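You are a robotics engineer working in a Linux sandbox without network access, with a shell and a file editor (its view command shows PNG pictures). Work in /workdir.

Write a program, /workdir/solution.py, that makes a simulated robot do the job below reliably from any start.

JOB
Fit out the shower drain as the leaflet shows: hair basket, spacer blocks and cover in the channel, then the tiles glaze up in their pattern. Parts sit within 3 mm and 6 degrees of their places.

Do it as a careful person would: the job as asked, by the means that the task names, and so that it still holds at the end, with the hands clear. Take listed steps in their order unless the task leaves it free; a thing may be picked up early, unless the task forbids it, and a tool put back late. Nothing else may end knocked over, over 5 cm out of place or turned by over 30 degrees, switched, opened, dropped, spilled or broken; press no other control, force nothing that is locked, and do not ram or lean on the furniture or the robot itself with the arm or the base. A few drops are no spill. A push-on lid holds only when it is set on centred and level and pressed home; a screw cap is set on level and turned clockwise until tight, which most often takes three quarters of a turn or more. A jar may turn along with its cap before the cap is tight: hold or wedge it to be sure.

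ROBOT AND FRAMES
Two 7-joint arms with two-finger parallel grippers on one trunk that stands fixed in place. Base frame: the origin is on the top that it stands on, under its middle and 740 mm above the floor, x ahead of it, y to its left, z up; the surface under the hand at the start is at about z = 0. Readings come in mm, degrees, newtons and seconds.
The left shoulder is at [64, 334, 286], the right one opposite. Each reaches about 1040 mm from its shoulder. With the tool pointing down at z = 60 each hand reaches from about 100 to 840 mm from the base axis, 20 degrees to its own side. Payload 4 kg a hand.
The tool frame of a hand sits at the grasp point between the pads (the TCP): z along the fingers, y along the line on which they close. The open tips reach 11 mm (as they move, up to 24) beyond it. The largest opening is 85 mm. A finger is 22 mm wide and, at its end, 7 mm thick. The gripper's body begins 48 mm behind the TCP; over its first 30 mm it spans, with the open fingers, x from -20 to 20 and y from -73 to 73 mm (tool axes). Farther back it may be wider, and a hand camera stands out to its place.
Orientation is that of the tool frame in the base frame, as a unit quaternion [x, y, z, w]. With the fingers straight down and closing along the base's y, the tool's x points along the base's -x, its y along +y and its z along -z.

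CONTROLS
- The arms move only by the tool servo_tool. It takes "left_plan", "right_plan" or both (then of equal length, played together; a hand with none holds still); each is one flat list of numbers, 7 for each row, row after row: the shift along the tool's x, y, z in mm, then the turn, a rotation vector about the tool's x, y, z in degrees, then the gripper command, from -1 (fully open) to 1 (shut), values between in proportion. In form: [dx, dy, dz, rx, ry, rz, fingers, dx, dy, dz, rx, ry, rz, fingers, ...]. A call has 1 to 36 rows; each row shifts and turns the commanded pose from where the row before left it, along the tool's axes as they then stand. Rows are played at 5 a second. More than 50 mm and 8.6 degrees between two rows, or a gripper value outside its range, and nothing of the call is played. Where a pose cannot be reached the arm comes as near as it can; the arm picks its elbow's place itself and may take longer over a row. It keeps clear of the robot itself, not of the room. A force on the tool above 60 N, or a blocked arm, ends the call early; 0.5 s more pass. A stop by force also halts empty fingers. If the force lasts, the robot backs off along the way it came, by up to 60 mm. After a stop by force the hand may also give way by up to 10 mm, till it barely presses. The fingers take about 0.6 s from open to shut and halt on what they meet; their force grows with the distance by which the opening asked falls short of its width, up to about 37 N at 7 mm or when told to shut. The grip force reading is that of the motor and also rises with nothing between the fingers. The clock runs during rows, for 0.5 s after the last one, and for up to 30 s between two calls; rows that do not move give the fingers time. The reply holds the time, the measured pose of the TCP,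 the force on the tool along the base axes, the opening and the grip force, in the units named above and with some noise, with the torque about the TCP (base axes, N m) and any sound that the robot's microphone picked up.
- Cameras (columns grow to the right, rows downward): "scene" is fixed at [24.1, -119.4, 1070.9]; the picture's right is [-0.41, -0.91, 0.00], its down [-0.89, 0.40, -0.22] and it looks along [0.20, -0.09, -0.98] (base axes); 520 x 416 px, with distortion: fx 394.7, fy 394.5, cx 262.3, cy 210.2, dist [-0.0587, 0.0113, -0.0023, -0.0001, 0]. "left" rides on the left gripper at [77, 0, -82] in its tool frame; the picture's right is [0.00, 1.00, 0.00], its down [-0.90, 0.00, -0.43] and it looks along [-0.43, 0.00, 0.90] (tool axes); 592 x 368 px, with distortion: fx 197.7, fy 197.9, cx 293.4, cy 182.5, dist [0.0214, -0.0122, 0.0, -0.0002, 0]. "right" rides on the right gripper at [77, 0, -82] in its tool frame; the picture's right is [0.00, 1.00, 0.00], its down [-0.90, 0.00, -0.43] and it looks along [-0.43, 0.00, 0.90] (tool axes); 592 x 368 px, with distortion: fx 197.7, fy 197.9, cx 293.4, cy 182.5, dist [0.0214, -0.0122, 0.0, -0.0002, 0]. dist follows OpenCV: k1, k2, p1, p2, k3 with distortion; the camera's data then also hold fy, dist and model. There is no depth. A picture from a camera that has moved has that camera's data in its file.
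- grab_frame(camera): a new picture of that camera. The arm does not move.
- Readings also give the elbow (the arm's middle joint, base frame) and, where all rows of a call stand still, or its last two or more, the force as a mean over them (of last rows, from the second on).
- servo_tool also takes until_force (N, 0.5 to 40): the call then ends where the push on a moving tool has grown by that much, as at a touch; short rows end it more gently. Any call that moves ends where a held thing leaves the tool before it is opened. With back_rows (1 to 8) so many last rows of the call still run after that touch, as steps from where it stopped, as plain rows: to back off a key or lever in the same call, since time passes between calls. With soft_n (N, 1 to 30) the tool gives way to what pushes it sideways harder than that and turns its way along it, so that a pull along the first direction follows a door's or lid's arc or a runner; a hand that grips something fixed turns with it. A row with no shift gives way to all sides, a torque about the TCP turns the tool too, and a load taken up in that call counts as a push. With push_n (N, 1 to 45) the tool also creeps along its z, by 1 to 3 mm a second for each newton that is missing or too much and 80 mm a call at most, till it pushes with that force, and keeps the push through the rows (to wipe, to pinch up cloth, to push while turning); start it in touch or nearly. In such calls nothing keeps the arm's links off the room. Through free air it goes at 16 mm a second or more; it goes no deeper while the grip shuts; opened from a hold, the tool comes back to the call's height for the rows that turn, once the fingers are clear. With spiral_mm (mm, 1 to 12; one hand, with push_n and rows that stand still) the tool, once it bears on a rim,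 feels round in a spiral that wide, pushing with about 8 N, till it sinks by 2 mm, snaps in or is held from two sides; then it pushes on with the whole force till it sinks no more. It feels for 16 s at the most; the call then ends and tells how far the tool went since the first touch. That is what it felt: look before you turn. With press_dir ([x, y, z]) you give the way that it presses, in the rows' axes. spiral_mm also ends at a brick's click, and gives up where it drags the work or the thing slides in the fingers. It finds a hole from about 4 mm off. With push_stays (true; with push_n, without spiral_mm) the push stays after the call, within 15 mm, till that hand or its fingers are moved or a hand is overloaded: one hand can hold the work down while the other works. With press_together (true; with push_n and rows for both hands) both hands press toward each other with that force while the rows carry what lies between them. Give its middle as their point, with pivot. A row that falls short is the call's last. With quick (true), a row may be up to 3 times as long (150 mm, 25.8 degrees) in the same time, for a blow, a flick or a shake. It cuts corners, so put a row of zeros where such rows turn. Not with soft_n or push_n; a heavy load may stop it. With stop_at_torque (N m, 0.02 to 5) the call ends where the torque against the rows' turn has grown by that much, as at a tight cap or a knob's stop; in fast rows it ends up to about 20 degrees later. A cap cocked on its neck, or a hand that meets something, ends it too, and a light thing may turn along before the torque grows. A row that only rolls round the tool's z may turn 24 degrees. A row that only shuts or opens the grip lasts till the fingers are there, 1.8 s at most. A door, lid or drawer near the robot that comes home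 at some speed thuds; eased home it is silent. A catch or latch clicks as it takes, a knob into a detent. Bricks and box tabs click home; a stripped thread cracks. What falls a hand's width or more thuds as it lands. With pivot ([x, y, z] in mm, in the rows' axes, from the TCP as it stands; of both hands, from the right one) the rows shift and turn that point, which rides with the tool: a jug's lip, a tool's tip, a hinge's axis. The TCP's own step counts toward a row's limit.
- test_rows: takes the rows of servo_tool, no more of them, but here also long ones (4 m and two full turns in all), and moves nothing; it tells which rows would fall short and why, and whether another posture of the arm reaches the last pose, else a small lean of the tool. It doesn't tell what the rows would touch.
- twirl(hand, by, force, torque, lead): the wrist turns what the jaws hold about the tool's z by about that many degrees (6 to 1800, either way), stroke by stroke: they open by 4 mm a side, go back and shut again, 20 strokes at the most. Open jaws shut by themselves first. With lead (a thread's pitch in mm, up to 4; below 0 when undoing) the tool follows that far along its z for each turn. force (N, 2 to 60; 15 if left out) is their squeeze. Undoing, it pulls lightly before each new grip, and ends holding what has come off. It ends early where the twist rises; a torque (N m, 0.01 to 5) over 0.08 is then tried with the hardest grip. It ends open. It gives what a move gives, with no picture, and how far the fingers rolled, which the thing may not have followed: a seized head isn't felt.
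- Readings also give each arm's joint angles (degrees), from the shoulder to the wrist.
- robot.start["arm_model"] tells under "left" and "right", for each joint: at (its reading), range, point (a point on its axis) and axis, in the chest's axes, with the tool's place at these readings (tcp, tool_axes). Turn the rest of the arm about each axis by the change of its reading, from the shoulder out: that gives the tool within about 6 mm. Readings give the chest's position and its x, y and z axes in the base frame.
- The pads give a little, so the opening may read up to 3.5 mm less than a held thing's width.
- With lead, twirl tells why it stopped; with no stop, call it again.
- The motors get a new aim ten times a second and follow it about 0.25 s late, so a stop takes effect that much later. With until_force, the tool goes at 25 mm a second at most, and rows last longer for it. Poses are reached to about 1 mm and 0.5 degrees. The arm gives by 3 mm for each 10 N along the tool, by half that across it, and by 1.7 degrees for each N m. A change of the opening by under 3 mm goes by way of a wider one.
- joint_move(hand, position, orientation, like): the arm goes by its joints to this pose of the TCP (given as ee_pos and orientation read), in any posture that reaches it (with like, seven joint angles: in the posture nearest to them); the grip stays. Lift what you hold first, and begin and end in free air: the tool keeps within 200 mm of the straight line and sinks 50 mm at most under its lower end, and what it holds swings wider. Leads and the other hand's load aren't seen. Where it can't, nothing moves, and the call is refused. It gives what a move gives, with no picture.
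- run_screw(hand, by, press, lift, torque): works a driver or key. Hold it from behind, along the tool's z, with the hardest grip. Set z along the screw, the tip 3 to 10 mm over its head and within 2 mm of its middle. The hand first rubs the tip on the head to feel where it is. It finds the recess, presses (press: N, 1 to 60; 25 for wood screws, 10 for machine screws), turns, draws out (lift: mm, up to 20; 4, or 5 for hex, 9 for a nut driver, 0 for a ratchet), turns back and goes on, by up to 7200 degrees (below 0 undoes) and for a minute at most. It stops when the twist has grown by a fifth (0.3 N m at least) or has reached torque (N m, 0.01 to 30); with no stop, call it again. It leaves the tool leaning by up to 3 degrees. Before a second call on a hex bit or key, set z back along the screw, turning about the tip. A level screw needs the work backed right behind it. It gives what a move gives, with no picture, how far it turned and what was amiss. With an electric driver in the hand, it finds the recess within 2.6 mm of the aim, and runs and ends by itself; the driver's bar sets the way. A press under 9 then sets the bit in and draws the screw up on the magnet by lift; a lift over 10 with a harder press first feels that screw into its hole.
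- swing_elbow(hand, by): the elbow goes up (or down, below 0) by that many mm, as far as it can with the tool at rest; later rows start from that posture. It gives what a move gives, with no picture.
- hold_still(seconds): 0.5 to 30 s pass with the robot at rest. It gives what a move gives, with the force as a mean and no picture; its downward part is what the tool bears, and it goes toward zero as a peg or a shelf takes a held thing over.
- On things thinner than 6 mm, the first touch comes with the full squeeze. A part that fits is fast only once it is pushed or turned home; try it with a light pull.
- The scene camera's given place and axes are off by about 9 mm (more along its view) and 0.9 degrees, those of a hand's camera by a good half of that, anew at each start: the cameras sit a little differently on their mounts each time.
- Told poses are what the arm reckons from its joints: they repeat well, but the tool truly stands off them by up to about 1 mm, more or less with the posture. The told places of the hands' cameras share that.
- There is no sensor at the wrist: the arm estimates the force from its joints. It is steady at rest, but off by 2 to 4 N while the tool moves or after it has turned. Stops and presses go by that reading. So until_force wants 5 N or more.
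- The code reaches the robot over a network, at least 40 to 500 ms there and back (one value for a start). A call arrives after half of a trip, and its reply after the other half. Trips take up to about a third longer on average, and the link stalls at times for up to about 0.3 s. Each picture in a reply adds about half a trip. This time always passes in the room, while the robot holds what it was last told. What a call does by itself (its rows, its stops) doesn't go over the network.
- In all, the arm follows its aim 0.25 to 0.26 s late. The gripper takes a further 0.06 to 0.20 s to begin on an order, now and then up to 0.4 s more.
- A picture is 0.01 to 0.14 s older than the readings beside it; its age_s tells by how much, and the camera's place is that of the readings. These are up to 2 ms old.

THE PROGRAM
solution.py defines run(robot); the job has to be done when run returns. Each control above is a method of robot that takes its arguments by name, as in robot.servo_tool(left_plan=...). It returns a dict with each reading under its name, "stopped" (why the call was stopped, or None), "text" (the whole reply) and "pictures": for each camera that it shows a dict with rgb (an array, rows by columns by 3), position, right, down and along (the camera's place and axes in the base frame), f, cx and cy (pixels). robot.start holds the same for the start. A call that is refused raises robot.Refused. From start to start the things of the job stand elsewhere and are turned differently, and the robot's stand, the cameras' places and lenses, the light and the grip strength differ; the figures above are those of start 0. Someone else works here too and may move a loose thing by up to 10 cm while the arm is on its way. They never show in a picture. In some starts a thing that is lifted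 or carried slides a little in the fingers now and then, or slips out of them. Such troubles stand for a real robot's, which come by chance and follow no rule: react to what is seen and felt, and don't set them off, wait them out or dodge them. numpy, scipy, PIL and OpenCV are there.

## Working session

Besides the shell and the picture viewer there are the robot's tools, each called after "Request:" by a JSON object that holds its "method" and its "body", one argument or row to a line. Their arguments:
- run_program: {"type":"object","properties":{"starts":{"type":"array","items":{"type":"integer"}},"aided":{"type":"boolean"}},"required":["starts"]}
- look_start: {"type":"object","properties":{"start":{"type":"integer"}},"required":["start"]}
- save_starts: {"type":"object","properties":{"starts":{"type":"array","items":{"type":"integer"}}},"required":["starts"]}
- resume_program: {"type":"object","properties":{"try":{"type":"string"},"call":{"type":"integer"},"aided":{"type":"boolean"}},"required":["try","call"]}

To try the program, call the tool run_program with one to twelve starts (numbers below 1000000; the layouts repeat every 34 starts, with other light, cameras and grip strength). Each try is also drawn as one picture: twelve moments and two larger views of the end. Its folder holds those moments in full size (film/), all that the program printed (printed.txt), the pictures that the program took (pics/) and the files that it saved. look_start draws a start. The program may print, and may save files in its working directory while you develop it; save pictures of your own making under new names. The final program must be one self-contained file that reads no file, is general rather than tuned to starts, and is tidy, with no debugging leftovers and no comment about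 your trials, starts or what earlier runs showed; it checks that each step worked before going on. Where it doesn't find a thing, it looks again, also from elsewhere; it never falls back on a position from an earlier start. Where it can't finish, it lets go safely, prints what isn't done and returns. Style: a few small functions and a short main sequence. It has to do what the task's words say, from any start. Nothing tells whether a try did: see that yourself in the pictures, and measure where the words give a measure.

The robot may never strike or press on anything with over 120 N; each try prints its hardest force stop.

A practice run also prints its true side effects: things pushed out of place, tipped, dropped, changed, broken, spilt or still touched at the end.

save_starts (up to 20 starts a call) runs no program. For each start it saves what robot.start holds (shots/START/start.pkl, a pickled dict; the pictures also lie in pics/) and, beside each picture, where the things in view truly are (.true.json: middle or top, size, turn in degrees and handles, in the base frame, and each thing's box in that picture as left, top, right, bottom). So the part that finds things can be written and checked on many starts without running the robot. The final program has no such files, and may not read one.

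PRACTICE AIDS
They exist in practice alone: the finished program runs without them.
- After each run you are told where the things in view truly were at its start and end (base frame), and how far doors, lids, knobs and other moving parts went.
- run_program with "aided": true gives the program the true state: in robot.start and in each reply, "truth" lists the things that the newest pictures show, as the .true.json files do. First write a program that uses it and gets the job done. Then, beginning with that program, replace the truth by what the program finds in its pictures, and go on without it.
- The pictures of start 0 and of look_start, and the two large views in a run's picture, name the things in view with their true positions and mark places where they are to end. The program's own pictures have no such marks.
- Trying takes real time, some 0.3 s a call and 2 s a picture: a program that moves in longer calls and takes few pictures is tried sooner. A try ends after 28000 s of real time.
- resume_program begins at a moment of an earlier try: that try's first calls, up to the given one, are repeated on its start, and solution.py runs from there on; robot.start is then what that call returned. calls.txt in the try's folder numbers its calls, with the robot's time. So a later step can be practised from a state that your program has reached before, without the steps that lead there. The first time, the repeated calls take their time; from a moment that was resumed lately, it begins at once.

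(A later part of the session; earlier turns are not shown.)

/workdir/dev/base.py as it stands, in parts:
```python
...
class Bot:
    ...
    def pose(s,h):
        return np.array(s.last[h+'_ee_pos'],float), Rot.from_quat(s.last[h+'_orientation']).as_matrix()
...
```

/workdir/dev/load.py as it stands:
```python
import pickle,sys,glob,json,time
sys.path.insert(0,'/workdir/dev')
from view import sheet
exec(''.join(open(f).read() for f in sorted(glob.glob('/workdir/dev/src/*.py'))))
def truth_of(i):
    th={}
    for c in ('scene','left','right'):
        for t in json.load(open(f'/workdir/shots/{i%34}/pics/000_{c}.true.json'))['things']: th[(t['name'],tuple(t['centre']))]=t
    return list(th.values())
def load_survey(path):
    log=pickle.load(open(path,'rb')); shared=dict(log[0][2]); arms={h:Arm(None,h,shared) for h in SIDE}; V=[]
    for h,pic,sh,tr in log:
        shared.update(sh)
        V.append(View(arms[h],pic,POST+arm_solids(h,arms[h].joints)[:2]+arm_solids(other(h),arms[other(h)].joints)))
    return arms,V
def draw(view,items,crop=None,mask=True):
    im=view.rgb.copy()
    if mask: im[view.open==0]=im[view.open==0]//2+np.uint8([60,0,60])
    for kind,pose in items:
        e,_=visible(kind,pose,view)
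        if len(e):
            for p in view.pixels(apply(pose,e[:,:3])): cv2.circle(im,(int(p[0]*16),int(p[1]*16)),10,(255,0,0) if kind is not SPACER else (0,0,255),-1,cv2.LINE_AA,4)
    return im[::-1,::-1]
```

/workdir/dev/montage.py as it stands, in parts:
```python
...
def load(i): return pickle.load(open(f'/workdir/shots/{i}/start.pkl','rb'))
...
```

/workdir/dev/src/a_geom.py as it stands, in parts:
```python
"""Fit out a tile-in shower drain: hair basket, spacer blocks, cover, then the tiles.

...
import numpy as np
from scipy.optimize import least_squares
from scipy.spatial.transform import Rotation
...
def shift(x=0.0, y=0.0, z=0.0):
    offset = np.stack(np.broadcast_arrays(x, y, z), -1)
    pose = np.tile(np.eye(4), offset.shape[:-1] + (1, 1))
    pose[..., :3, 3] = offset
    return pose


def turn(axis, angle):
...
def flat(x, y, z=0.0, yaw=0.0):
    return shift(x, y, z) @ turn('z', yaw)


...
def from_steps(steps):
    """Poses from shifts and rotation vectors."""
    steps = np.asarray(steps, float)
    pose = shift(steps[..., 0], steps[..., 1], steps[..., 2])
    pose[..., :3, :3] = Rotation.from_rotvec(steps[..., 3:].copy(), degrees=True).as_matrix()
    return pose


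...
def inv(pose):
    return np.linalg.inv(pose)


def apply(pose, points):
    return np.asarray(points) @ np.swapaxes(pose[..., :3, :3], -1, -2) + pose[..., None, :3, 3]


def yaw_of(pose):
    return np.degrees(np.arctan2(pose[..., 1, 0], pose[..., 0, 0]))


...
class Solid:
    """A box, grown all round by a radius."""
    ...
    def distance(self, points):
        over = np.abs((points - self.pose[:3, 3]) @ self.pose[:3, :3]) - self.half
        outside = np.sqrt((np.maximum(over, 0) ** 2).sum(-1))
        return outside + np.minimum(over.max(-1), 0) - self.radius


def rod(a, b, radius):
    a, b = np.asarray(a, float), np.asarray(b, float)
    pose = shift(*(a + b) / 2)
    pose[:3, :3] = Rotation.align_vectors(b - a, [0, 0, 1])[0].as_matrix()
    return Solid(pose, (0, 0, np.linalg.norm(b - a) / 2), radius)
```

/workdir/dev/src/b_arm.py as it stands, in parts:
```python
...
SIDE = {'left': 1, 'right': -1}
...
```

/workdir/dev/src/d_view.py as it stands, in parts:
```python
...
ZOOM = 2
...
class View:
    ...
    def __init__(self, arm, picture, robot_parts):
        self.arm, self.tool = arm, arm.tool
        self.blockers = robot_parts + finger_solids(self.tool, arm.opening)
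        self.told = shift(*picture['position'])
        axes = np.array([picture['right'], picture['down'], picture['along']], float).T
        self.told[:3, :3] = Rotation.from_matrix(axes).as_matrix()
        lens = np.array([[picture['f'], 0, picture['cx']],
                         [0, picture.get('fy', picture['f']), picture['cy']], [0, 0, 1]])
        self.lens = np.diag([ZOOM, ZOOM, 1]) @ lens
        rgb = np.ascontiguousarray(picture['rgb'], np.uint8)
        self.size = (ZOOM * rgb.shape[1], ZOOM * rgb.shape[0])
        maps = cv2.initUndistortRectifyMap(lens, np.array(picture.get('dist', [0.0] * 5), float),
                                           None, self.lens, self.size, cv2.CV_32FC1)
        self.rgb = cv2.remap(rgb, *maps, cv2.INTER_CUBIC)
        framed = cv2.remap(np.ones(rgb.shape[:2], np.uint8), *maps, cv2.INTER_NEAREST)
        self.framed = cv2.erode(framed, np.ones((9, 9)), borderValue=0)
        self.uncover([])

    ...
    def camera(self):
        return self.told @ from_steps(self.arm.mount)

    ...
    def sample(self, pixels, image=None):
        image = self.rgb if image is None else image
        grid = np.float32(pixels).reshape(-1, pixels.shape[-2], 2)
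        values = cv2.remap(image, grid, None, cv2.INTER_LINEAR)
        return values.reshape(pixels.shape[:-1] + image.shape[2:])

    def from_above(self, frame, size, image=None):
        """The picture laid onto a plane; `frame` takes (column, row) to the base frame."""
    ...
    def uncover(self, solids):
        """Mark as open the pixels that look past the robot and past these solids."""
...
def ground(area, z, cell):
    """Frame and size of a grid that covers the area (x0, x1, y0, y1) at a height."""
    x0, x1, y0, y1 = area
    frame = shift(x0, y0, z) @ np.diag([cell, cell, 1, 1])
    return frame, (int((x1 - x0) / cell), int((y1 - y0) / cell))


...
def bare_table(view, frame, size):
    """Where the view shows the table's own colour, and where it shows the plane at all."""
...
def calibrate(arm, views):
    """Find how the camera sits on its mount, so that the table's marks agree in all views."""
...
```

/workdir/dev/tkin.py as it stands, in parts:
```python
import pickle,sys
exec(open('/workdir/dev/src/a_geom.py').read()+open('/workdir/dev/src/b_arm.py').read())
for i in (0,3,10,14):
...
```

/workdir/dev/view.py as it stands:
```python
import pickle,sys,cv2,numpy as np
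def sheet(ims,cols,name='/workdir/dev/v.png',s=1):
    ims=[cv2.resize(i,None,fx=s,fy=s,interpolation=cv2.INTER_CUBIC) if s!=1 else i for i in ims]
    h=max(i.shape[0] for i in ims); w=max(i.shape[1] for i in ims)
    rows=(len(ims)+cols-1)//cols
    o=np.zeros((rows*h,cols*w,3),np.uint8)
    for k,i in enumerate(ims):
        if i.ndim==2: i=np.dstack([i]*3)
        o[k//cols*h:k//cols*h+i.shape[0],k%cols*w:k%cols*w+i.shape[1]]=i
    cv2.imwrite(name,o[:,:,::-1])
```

View /workdir/dev/v.png

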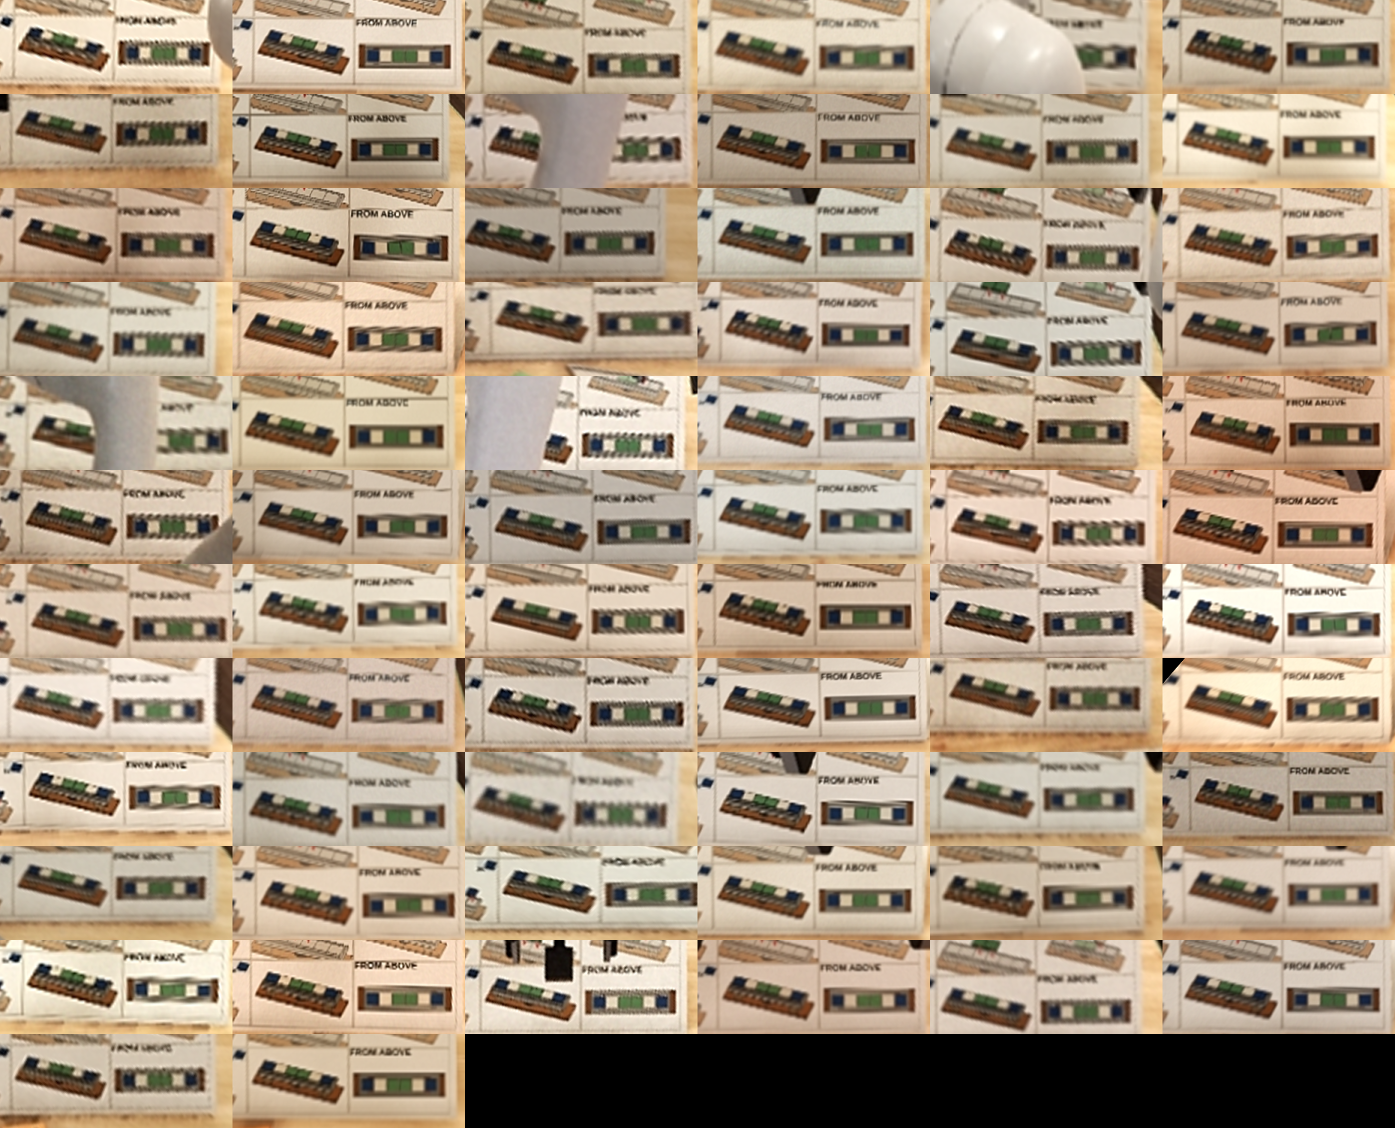

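```bash
cd /workdir
python3 - <<'E'
import re
p='/workdir/dev/src/a_geom.py'; s=open(p).read()
s=s.replace("from scipy.optimize import least_squares","from scipy import ndimage\nfrom scipy.optimize import least_squares")
s=s.replace('''        return outside + np.minimum(over.max(-1), 0) - self.radius

''','''        return outside + np.minimum(over.max(-1), 0) - self.radius

    def hides(self, eye, points):
        """Whether the solid stands between the eye and each of the points."""
        eye, points = apply(inv(self.pose), [eye]), apply(inv(self.pose), points)
        faces = np.multiply.outer((-1, 1), np.add(self.half, self.radius))[:, None]
        shares = (faces - eye) / (points - eye + 1e-9)
        return shares.min(0).max(-1).clip(0) < shares.max(0).min(-1).clip(None, 0.98)


def box(half_x, half_y, bottom, top, x=0.0, y=0.0):
    return Solid(shift(x, y, (bottom + top) / 2), (half_x, half_y, (top - bottom) / 2))

''')
open(p,'w').write(s)

p='/workdir/dev/src/d_view.py'; s=open(p).read()
s=s.replace("""        self.arm, self.tool = arm, arm.tool
""","""        self.arm, self.tool, self.things = arm, arm.tool, []
""")
open(p,'w').write(s)
E
cat > dev/src/e_model.py <<'E'


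# ---------------------------------------------------------------- shapes of the things
# A shape is a list of edge points: place, direction, the way its face looks, and a group.
# Groups 0 to 3 are the four sides, group 4 is a telling mark and group 5 is faint detail.

UP = (0, 0, 1)


def line(a, b, facing=UP, group=0, step=3.0):
    a, b = np.array(a, float), np.array(b, float)
    length = np.linalg.norm(b - a)
    count = int(np.clip(length / step, 4, 36))
    return [(*a + t * (b - a), *(b - a) / length, *facing, group)
            for t in (np.arange(count) + 0.5) / count]


def rectangle(half_x, half_y, z, walls=0):
    """Four edges, of a top face or (walls 1, -1) at the foot of outer or inner walls."""
    corners = [(half_x, -half_y, z), (half_x, half_y, z), (-half_x, half_y, z), (-half_x, -half_y, z)]
    outward = np.array([(1, 0, 0), (0, 1, 0), (-1, 0, 0), (0, -1, 0)])
    return [point for k in range(4) for point in line(
        corners[k], corners[(k + 1) % 4], walls * outward[k] if walls else UP, k)]


def circle(radius, z, x=0.0, walls=0, group=None, count=32):
    angles = 2 * np.pi * np.arange(count) / count
    return [(x + radius * c, radius * s, z, -s, c, 0, *((c, s, 0) if walls else UP),
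             4 * k // count if group is None else group)
            for k, (c, s) in enumerate(zip(np.cos(angles), np.sin(angles)))]


def printed(a, b, group):
    """A line on a leaflet, between points given across and up its face."""
    return line(*apply(LEAN, [(0, *a), (0, *b)]), -LEAN[:3, 0], group)


@dataclass(eq=False)
class Kind:
    """A kind of thing. Its frame stands in the middle of its foot, with y across the grip."""
    name: str
    edges: list
    body: list
    level: float            # height of the outline that it is searched by
    symmetry: float = 180   # the turn after which it looks the same; 0 if round
    width: float = 0.0      # between the fingers
    grip: float = 0.0       # height of the fingers' lowest corner

    def __post_init__(self):
        self.edges = np.array(self.edges, float)
        self.radius = np.linalg.norm(self.edges[:, :2], axis=1).max()


FLOOR_Z, RIM_Z, PIN_X, CELL_PITCH, CELL_FLOOR = 46.0, 62.0, 111.3, 49.0, 3.0
LEAN = turn('y', 30)
TILE = Kind('tile', rectangle(22.5, 22.5, 11) + rectangle(22.5, 22.5, 0, walls=1),
            [box(22.5, 22.5, 0, 11)], 11, 90, width=45, grip=5.3)
SPACER = Kind('spacer block', rectangle(29, 11, 14) + rectangle(29, 11, 0, walls=1)
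              + circle(3.7, 14, 16, group=4, count=12) + circle(3.7, 14, -16, group=4, count=12),
              [box(29, 11, 0, 14)], 14, width=22, grip=3.5)
BASKET = Kind('hair basket', circle(20.5, 26) + circle(18.5, 26) + circle(20.5, 0, walls=1)
              + circle(7, 46, group=4, count=20),
              [box(19, 19, 0, 26), box(7, 7, 26, 46)], 26, 0, width=14, grip=35)
COVER = Kind('cover', rectangle(149, 26.5, 8) + rectangle(146.5, 24, 8)
             + rectangle(149, 26.5, 0, walls=1)
             + [point for x in np.add.outer(CELL_PITCH * np.arange(-2, 3), (-0.8, 0.8)).ravel()
                for point in line((x, -22, 5), (x, 22, 5), group=5, step=6)],
             [box(149, 26.5, 0, 8)], 8, width=53, grip=3.3)
CHANNEL = Kind('channel', rectangle(156, 36, RIM_Z) + rectangle(153, 33, RIM_Z)
               + rectangle(153, 33, FLOOR_Z, walls=-1) + circle(22.3, FLOOR_Z, group=4, count=48)
               + line((-157, 45, FLOOR_Z), (157, 45, FLOOR_Z), (0, 1, 0.4), 1)
               + line((-157, -45, FLOOR_Z), (157, -45, FLOOR_Z), (0, -1, 0.4), 3),
               [box(180, 47, 0, 10), box(157, 45, 0, FLOOR_Z)]
               + [box(156, 1.5, FLOOR_Z, RIM_Z, y=y) for y in (-34.5, 34.5)]
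               + [box(1.5, 36, FLOOR_Z, RIM_Z, x=x) for x in (-154.5, 154.5)], RIM_Z)
LEAFLET = Kind('leaflet', printed((-210, 6.5), (0, 6.5), 0) + printed((0, 6.5), (210, 6.5), 2)
               + printed((210, 6.5), (210, 200), 1) + printed((-210, 6.5), (-210, 200), 3),
               [Solid(LEAN @ shift(3, 0, 157), (3, 210, 150), 2), box(98, 210, 0, 5, x=100)],
               6.5 * LEAN[2, 2])


@dataclass(eq=False)
class Thing:
    kind: Kind
    pose: np.ndarray
    colour: str = ''

    @property
    def name(self):
        return f'{self.colour} {self.kind.name}'.strip()

    @property
    def solids(self):
        return [Solid(self.pose @ solid.pose, solid.half, solid.radius) for solid in self.kind.body]


# ---------------------------------------------------------------- finding and measuring

def visible(kind, pose, view, screens):
    """The edge points that a view shows, and the directions across them in its picture."""
    points, eye = apply(pose, kind.edges[:, :3]), view.camera[:3, 3]
    along, facing = kind.edges[:, 3:6] @ pose[:3, :3].T, kind.edges[:, 6:9] @ pose[:3, :3].T
    pixels = view.pixels(points)
    keep = (((facing * (eye - points)).sum(1) > 0.08 * np.linalg.norm(eye - points, axis=1))
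            & (view.sample(pixels, view.open) > 0))
    for solid in screens:
        keep &= ~solid.hides(eye, points)
    across = (view.pixels(points + along) - pixels)[keep, ::-1] * (1, -1)
    return kind.edges[keep], across / (np.linalg.norm(across, axis=1, keepdims=True) + 1e-9)


def step_across(view, pixels, across):
    a, b = view.sample(pixels + across), view.sample(pixels - across)
    return np.sqrt(((np.float32(a) - b) ** 2).sum(-1))


def fit(kind, pose, views, spread, screens=(), rounds=10):
    """The pose near this one at which the shape's edges lie best on the pictures' edges."""
    seen = [(view, *visible(kind, pose, view, screens)) for view in views]
    seen = [entry for entry in seen if len(entry[1]) > 8]
    free = np.flatnonzero(spread)
    spread = np.array(spread, float)[free]
    mean, scatter = np.zeros(len(free)), np.diag(spread ** 2)
    random = np.random.default_rng(0)
    steps = np.zeros((80 * len(free), 6))
    for _ in range(rounds if seen else 0):
        steps[:, free] = random.multivariate_normal(mean, scatter, len(steps))
        score = -3 * ((steps[:, free] / spread) ** 2).sum(1)
        for view, edges, across in seen:
            pixels = view.pixels(apply(pose @ from_steps(steps), edges[:, :3]))
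            width = np.maximum(0.5 * (pixels * across).sum(-1).std(0), 0.6 * ZOOM)[:, None]
            score += np.sqrt(step_across(view, pixels, across * width) + 6).sum(-1)
        best = steps[np.argsort(-score)[:len(steps) // 8]][:, free]
        mean, scatter = best.mean(0), 0.15 * scatter + 1.2 * np.cov(best.T).reshape(scatter.shape)
    steps[0, free] = mean
    return pose @ from_steps(steps[0])


def support(kind, pose, views, screens=()):
    """Share of each group of the shape's edges that the pictures bear out; nan where unseen."""
    hits, counts = np.zeros(6), np.zeros(6)
    for view in views:
        edges, across = visible(kind, pose, view, screens)
        if len(edges):
            pixels = view.pixels(apply(pose, edges[:, :3]))
            over = step_across(view, pixels, ZOOM * across)
            lengthwise = step_across(view, pixels, ZOOM * across[:, ::-1] * (1, -1))
            group = edges[:, 9].astype(int)
            hits += np.bincount(group, over > 14 + 2 * lengthwise, 6)
            counts += np.bincount(group, minlength=6)
    return np.where(counts > 3, hits / np.maximum(counts, 1), np.nan)[:5]


def belief(kind, pose, views, screens=()):
    """From 0 to 1, how surely the thing is there: its weakest edges count most."""
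    shares = support(kind, pose, views, screens)
    shares = shares[~np.isnan(shares)]
    return (2 * shares.min() + shares.mean()) / 3 if len(shares) > 2 else 0.0


def edge_field(views, frame, size):
    """Mean direction of the edges that the views show on a plane, as cos and sin of twice it."""
    total, count = np.zeros((2, size[1], size[0]), np.float32), 0.3
    for view in views:
        laid = np.float32(view.from_above(frame, size))
        dx, dy = cv2.Sobel(laid, -1, 1, 0) / 4, cv2.Sobel(laid, -1, 0, 1) / 4
        xx, xy, yy = (dx * dx).sum(-1), (dx * dy).sum(-1), (dy * dy).sum(-1)
        seen = cv2.erode(view.from_above(frame, size, view.open), np.ones((3, 3)))
        total += seen * np.array([xx - yy, 2 * xy]) / (xx + yy + 35 ** 2)
        count = count + seen
    return total / count


def scan(kind, views, area, z=0.0, most=12, cell=2.0):
    """The likeliest poses, standing at a height, for a shape's outline."""
    frame, size = ground(area, z + kind.level, cell)
    directions = edge_field(views, frame, size)
    outline = kind.edges[np.isclose(kind.edges[:, 2], kind.level)]
    radius = int(kind.radius / cell) + 2
    span = 15 if kind is LEAFLET else max(kind.symmetry, 0.1) / 2
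    yaws = np.arange(-span, span, 120 / radius)
    weights = np.bincount(outline[:, 9].astype(int))[outline[:, 9].astype(int)] ** -0.5
    scores = []
    for yaw in yaws:
        column, row, _ = np.int32(np.round(apply(turn('z', yaw), outline[:, :3]) / cell)).T + radius
        normal = np.arctan2(outline[:, 4], outline[:, 3]) + np.radians(yaw + 90)
        kernels = np.zeros((2, 2 * radius + 1, 2 * radius + 1), np.float32)
        for kernel, wave in zip(kernels, (np.cos(2 * normal), np.sin(2 * normal))):
            np.add.at(kernel, (row, column), wave * weights / weights.sum())
        scores.append(sum(cv2.filter2D(part, -1, kernel, borderType=cv2.BORDER_CONSTANT)
                          for part, kernel in zip(directions, kernels)))
    best, which = np.max(scores, 0), np.argmax(scores, 0)
    rows, columns = np.nonzero((best == cv2.dilate(best, np.ones((13, 13)))) & (best > 0.15))
    order = np.argsort(-best[rows, columns])[:most]
    return [flat(area[0] + cell * c, area[2] + cell * r, z, yaws[which[r, c]])
            for r, c in zip(rows[order], columns[order])]
E
sed -i 's/e,_=visible(kind,pose,view)/e,_=visible(kind,pose,view,screens)/; s/def draw(view,items,crop=None,mask=True)/def draw(view,items,crop=None,mask=True,screens=())/' dev/load.py
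cat >> dev/load.py <<'E'
np.set_printoptions(precision=2,suppress=True,linewidth=200)
def survey_of(st):
    import os
    arms,V=load_survey(sorted(glob.glob(f'/workdir/runs/*_start{st}/log.pkl'))[-1]); f=f'/workdir/dev/mount{st}.pkl'
    if not os.path.exists(f):
        for h in SIDE: calibrate(arms[h],[v for v in V if v.arm.hand==h])
        pickle.dump({h:arms[h].mount for h in SIDE},open(f,'wb'))
    m=pickle.load(open(f,'rb'))
    for h in SIDE: arms[h].mount=m[h]
    for v in V: v.uncover([])
    return arms,V
E
cat > dev/t6.py <<'E'
exec(open('/workdir/dev/load.py').read())
for st in map(int,sys.argv[1:]):
    arms,V=survey_of(st); t=time.time()
    print(st,[(t['centre'][0]-100,t['centre'][1],t['yaw']+90) for t in truth_of(st) if 'leaflet' in t['name']])
    c=scan(LEAFLET,V,(250,750,-800,700),most=24); print(time.time()-t)
    for p in c:
        q=fit(LEAFLET,p,V,(2,25,0,0,0,.6)); print(p[:2,3],q[:2,3],'%.1f'%yaw_of(q),support(LEAFLET,q,V),'%.2f'%belief(LEAFLET,q,V))
    print(time.time()-t)
E
python3 dev/t6.py 31 3
```

```text
31 [(494.0, 237.0, 0.0), (496.0, -316.0, -1.0)]
0.6819822788238525
[ 496. -312.] [ 496.01 -314.24] -0.7 [0.94 0.94 0.97 0.83  nan] 0.86
[494. 238.] [493.62 252.09] -0.0 [0.98 0.12 0.91 0.58  nan] 0.29
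[ 414. -366.] [ 416.17 -395.26] 4.7 [0.61 0.06 0.82 0.18  nan] 0.18
[ 408. -302.] [ 408.69 -302.12] 4.6 [0.99 0.18 0.41 0.11  nan] 0.21
[ 416. -388.] [ 416.15 -395.26] 4.7 [0.61 0.05 0.82 0.18  nan] 0.18
[ 412. -342.] [ 416.16 -395.25] 4.6 [0.61 0.06 0.82 0.18  nan] 0.18
[ 418. -418.] [ 418.86 -427.95] 4.6 [0.45 0.17 0.99 0.    nan] 0.13
[ 464. -314.] [ 463.15 -308.47] 4.8 [0.95 0.08 0.66 0.29  nan] 0.22
[ 462. -292.] [ 463.12 -308.48] 4.8 [0.95 0.08 0.66 0.31  nan] 0.22
[ 468. -366.] [ 469.55 -386.75] 4.8 [0.56 0.02 0.93 0.1   nan] 0.15
[ 466. -344.] [ 463.74 -315.04] 4.7 [0.92 0.12 0.69 0.24  nan] 0.24
[ 470. -384.] [ 470.03 -392.78] 4.8 [0.53 0.04 0.94 0.16  nan] 0.17
[ 404. -254.] [ 408.61 -301.83] 4.7 [0.99 0.17 0.43 0.08  nan] 0.20
[ 460. -262.] [ 463.14 -308.72] 4.8 [0.94 0.08 0.65 0.29  nan] 0.22
[502. -32.] [502.57 -33.92] -1.8 [0.66 0.55 0.62 0.74  nan] 0.58
[ 336. -392.] [ 336.08 -393.08] -0.1 [0.68 0.07 0.57 0.17  nan] 0.17
[ 334. -354.] [ 336.   -391.64] 0.0 [0.67 0.04 0.57 0.15  nan] 0.14
[ 496. -128.] [ 497.67 -169.79] -0.7 [0.97 0.47 0.37 0.82  nan] 0.46
[ 334. -424.] [ 336.02 -393.26] -0.1 [0.68 0.07 0.58 0.17  nan] 0.17
[524. 288.] [520.07 254.17] -7.6 [0.49 0.2  0.61 0.69  nan] 0.30
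[ 344. -284.] [ 342.31 -275.28] -2.8 [0.73 0.08 0.34 0.    nan] 0.10
[514. 220.] [520.74 254.36] -7.4 [0.4  0.15 0.61 0.7   nan] 0.26
[492.  16.] [495.42 -32.33] 0.7 [0.57 0.57 0.65 0.07  nan] 0.20
[ 454. -162.] [ 453.12 -166.49] 4.0 [0.86 0.34 0.2  0.21  nan] 0.27
3.8678057193756104
3 [(394.0, -93.0, 0.0), (394.0, 437.0, 0.0)]
0.5451529026031494
[ 308. -164.] [ 308.17 -191.4 ] -0.6 [0.72 0.07 0.72 0.14  nan] 0.19
[394. 440.] [393.01 435.67] 0.1 [0.93 1.   0.96 0.77  nan] 0.82
[ 362. -188.] [ 361.72 -193.19] -0.6 [0.7  0.06 0.7  0.16  nan] 0.17
[394. -90.] [393.79 -93.58] 0.0 [0.71 0.84 0.91 0.76  nan] 0.74
[394. 162.] [393.31 167.91] 0.2 [0.69 0.64 0.62 0.04  nan] 0.19
[392. 258.] [393.16 326.23] -0.2 [0.48 0.71 0.92 0.89  nan] 0.57
[394. 142.] [393.31 168.02] 0.2 [0.68 0.64 0.62 0.04  nan] 0.19
[422. 520.] [433.59 569.73] -11.7 [0.6  0.59 0.08 0.43  nan] 0.20
[736. 134.] [735.84 158.8 ] 0.0 [0.53  nan 0.64 0.26  nan] 0.33
[430. 560.] [433.76 569.92] -11.7 [0.61 0.59 0.09 0.43  nan] 0.20
[488. -38.] [483.99 -82.96] -5.8 [0.42 0.14 0.47 0.07  nan] 0.14
[486. -64.] [484.11 -81.51] -5.9 [0.42 0.14 0.49 0.1   nan] 0.16
[736. 100.] [735.53 108.17] -0.2 [0.37 0.44 0.62 0.22  nan] 0.28
[534. 564.] [533.56 573.51] 0.4 [0.55 0.07 0.84 0.61  nan] 0.22
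[442. 592.] [441.75 590.19] -13.5 [0.53 0.75 0.23 0.5   nan] 0.32
[312.  76.] [310.57  17.94] -0.7 [0.74 0.28 0.31 0.03  nan] 0.13
[534. 524.] [533.78 573.  ] 0.4 [0.54 0.07 0.84 0.6   nan] 0.22
[736.  58.] [736.76  51.52] 0.4 [0.37 0.42 0.6  0.11  nan] 0.20
[736.  30.] [736.86  40.83] 0.5 [0.34 0.33 0.59 0.12  nan] 0.19
[494.  14.] [496.82  38.91] -5.2 [0.49 0.4  0.31 0.12  nan] 0.19
[ 414. -112.] [416.73 -80.51] -0.3 [0.46 0.47 0.27 0.44  nan] 0.32
[452. 634.] [441.09 589.22] -13.6 [0.56 0.9  0.21 0.47  nan] 0.32
[534. 470.] [532.98 455.82] -0.1 [0.3  0.   0.67 0.64  nan] 0.13
[ 480. -122.] [ 480.35 -126.21] -5.3 [0.36 0.25 0.53 0.19  nan] 0.24
2.7893145084381104
```

```bash
cd /workdir; cat > dev/t7.py <<'E'
exec(open('/workdir/dev/load.py').read())
ims=[]
for st in (3,10,14,31):
    arms,V=survey_of(st)
    L=[Thing(LEAFLET,flat(t['centre'][0],t['centre'][1],0,t['yaw']+90)@shift(-100)) for t in truth_of(st) if 'leaflet' in t['name']]
    for v in V: v.uncover([s for l in L for s in l.solids])
    frame,size=ground((-200,800,-900,800),0,4)
    B=np.array([bare_table(v,frame,size) for v in V])
    bare,seen=B.sum(0)
    im=np.dstack([255*bare/np.maximum(seen,1),255*(bare>=2),60*(seen>0)+100*(seen>2)]).astype(np.uint8)
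    ims.append(im.transpose(1,0,2)[::-1,::-1])
sheet(ims,2,s=1.5)
E
python3 dev/t7.py
```

```text
(no output)
```

View /workdir/dev/v.png

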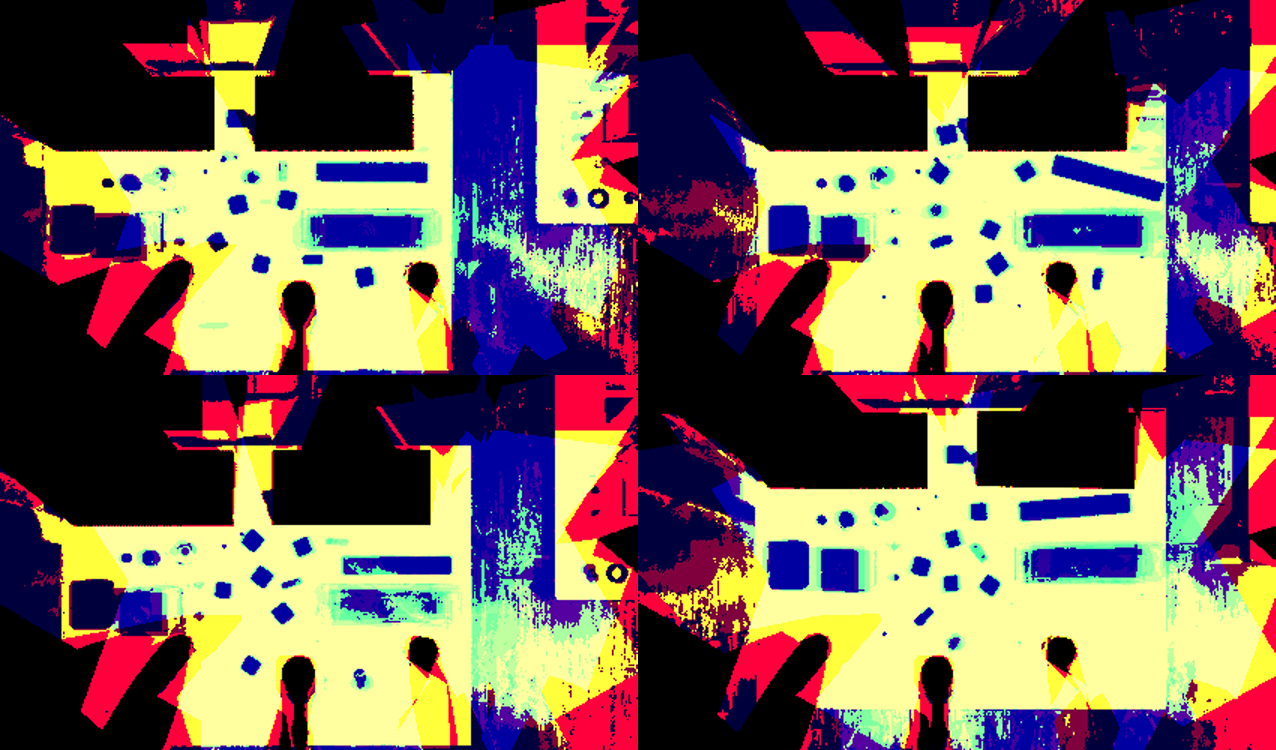

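```bash
cd /workdir; cat > dev/t8.py <<'E'
exec(open('/workdir/dev/load.py').read())
import matplotlib.cm as cm
ims=[]
for st in (3,10,14,31):
    arms,V=survey_of(st); t=time.time()
    L=[Thing(LEAFLET,flat(t['centre'][0],t['centre'][1],0,t['yaw']+90)@shift(-100)) for t in truth_of(st) if 'leaflet' in t['name']]
    for v in V: v.uncover([s for l in L for s in l.solids])
    zs=np.arange(0,115,6); E=[]
    for z in zs:
        frame,size=ground((-100,650,-700,600),z,3)
        n=sum(v.from_above(frame,size,v.open) for v in V)
        E.append(np.hypot(*edge_field(V,frame,size))*(n>=3))
    E=np.array(E); m=E.max(0); h=zs[E.argmax(0)]
    im=(cm.turbo(h/115)[...,:3]*255*(m>0.55)[...,None]).astype(np.uint8)
    ims.append(im.transpose(1,0,2)[::-1,::-1]); print(time.time()-t)
sheet(ims,2,s=1.5)
# gaps from parts to the jet things
for st in range(34):
    tr=truth_of(st); P=[t for t in tr if any(k in t['name'] for k in('tile','spacer','basket'))]; J=[t for t in tr if t not in P and 'leaflet' not in t['name'] and 'cover' not in t['name']]
    g=sorted((np.linalg.norm(np.subtract(p['centre'][:2],j['centre'][:2]))-j['size'][0]/2,p['name'],j['name']) for p in P for j in J)
    print(st,[(round(a),b[:8],c) for a,b,c in g[:2]])
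E
python3 dev/t8.py
```

```text
Traceback (most recent call last):
  File "/workdir/dev/t8.py", line 2, in <module>
    import matplotlib.cm as cm
ModuleNotFoundError: No module named 'matplotlib'
```

View /workdir/dev/v.png

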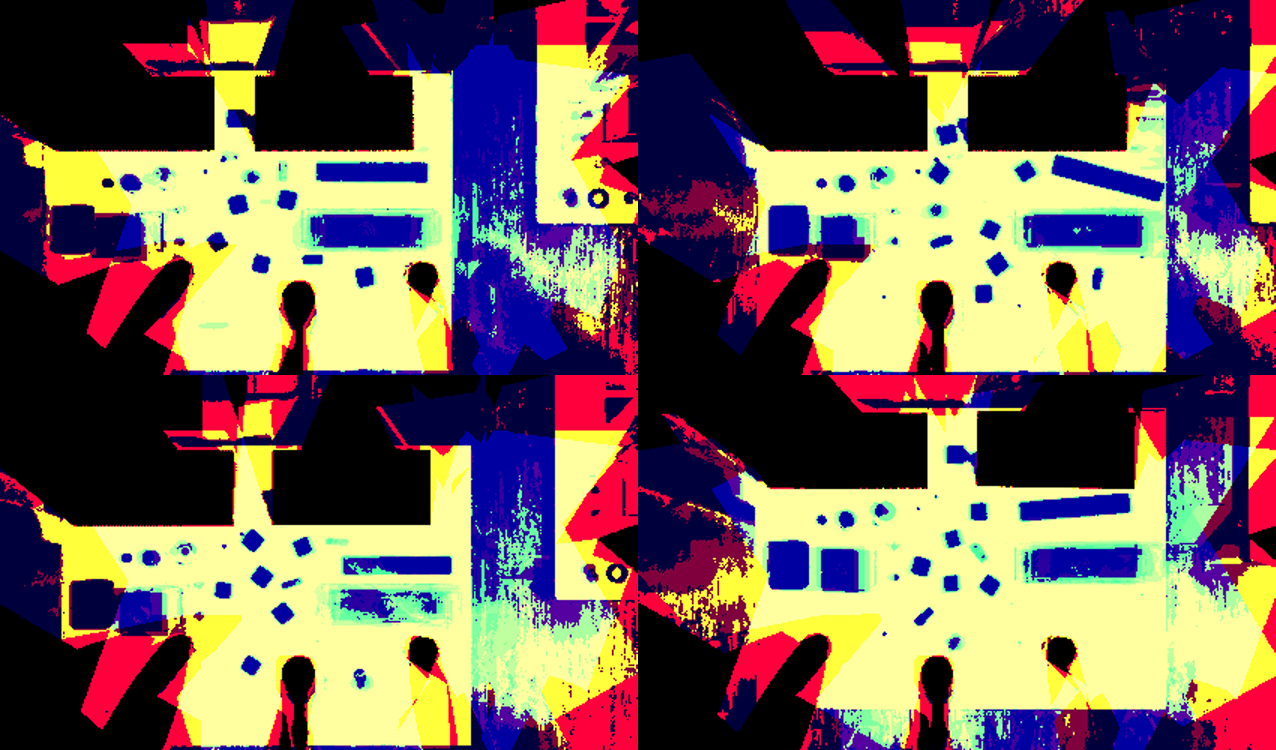

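```bash
cd /workdir; sed -i '/matplotlib/d; s/im=(cm.turbo(h\/115)\[...,:3\]\*255\*/im=(cv2.applyColorMap(np.uint8(20+h*2),cv2.COLORMAP_TURBO)[...,::-1]*/' dev/t8.py; python3 dev/t8.py
```

```text
1.6838476657867432
1.630544662475586
1.5806119441986084
1.625732183456421
0 [(51, 'white mo', 'white jet nozzle'), (102, 'white mo', 'furred jet nozzle')]
1 [(50, 'blue mos', 'white jet nozzle'), (80, 'white mo', 'chrome trim ring')]
2 [(56, 'white mo', 'furred jet nozzle'), (83, 'white mo', 'chrome trim ring')]
3 [(114, 'white mo', 'furred jet nozzle'), (138, 'blue mos', 'furred jet nozzle')]
4 [(54, 'blue mos', 'furred jet nozzle'), (95, 'blue mos', 'white jet nozzle')]
5 [(57, 'green mo', 'furred jet nozzle'), (92, 'green mo', 'chrome trim ring')]
6 [(85, 'blue mos', 'chrome trim ring'), (104, 'spacer b', 'furred jet nozzle')]
7 [(78, 'blue mos', 'chrome trim ring'), (80, 'spacer b', 'white jet nozzle')]
8 [(56, 'blue mos', 'white jet nozzle'), (70, 'blue mos', 'furred jet nozzle')]
9 [(138, 'green mo', 'white jet nozzle'), (154, 'green mo', 'furred jet nozzle')]
10 [(121, 'blue mos', 'chrome trim ring'), (137, 'hair bas', 'chrome trim ring')]
11 [(63, 'blue mos', 'furred jet nozzle'), (78, 'blue mos', 'chrome trim ring')]
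12 [(85, 'white mo', 'white jet nozzle'), (101, 'spacer b', 'chrome trim ring')]
13 [(94, 'white mo', 'furred jet nozzle'), (96, 'white mo', 'chrome trim ring')]
14 [(51, 'white mo', 'furred jet nozzle'), (107, 'white mo', 'chrome trim ring')]
15 [(69, 'blue mos', 'furred jet nozzle'), (99, 'blue mos', 'chrome trim ring')]
16 [(43, 'hair bas', 'white jet nozzle'), (80, 'blue mos', 'furred jet nozzle')]
17 [(62, 'spacer b', 'furred jet nozzle'), (64, 'spacer b', 'chrome trim ring')]
18 [(65, 'blue mos', 'furred jet nozzle'), (67, 'blue mos', 'white jet nozzle')]
19 [(65, 'blue mos', 'furred jet nozzle'), (75, 'blue mos', 'white jet nozzle')]
20 [(60, 'hair bas', 'white jet nozzle'), (81, 'green mo', 'furred jet nozzle')]
21 [(96, 'white mo', 'furred jet nozzle'), (101, 'white mo', 'white jet nozzle')]
22 [(69, 'white mo', 'chrome trim ring'), (78, 'white mo', 'furred jet nozzle')]
23 [(50, 'blue mos', 'furred jet nozzle'), (102, 'blue mos', 'chrome trim ring')]
24 [(67, 'blue mos', 'furred jet nozzle'), (73, 'hair bas', 'chrome trim ring')]
25 [(64, 'white mo', 'white jet nozzle'), (93, 'blue mos', 'furred jet nozzle')]
26 [(64, 'green mo', 'furred jet nozzle'), (80, 'green mo', 'chrome trim ring')]
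27 [(59, 'blue mos', 'white jet nozzle'), (104, 'blue mos', 'furred jet nozzle')]
28 [(73, 'blue mos', 'furred jet nozzle'), (125, 'blue mos', 'chrome trim ring')]
29 [(68, 'white mo', 'furred jet nozzle'), (84, 'green mo', 'chrome trim ring')]
30 [(94, 'hair bas', 'white jet nozzle'), (95, 'white mo', 'furred jet nozzle')]
31 [(61, 'blue mos', 'white jet nozzle'), (73, 'blue mos', 'furred jet nozzle')]
32 [(76, 'white mo', 'furred jet nozzle'), (77, 'hair bas', 'chrome trim ring')]
33 [(63, 'hair bas', 'white jet nozzle'), (80, 'hair bas', 'furred jet nozzle')]
```

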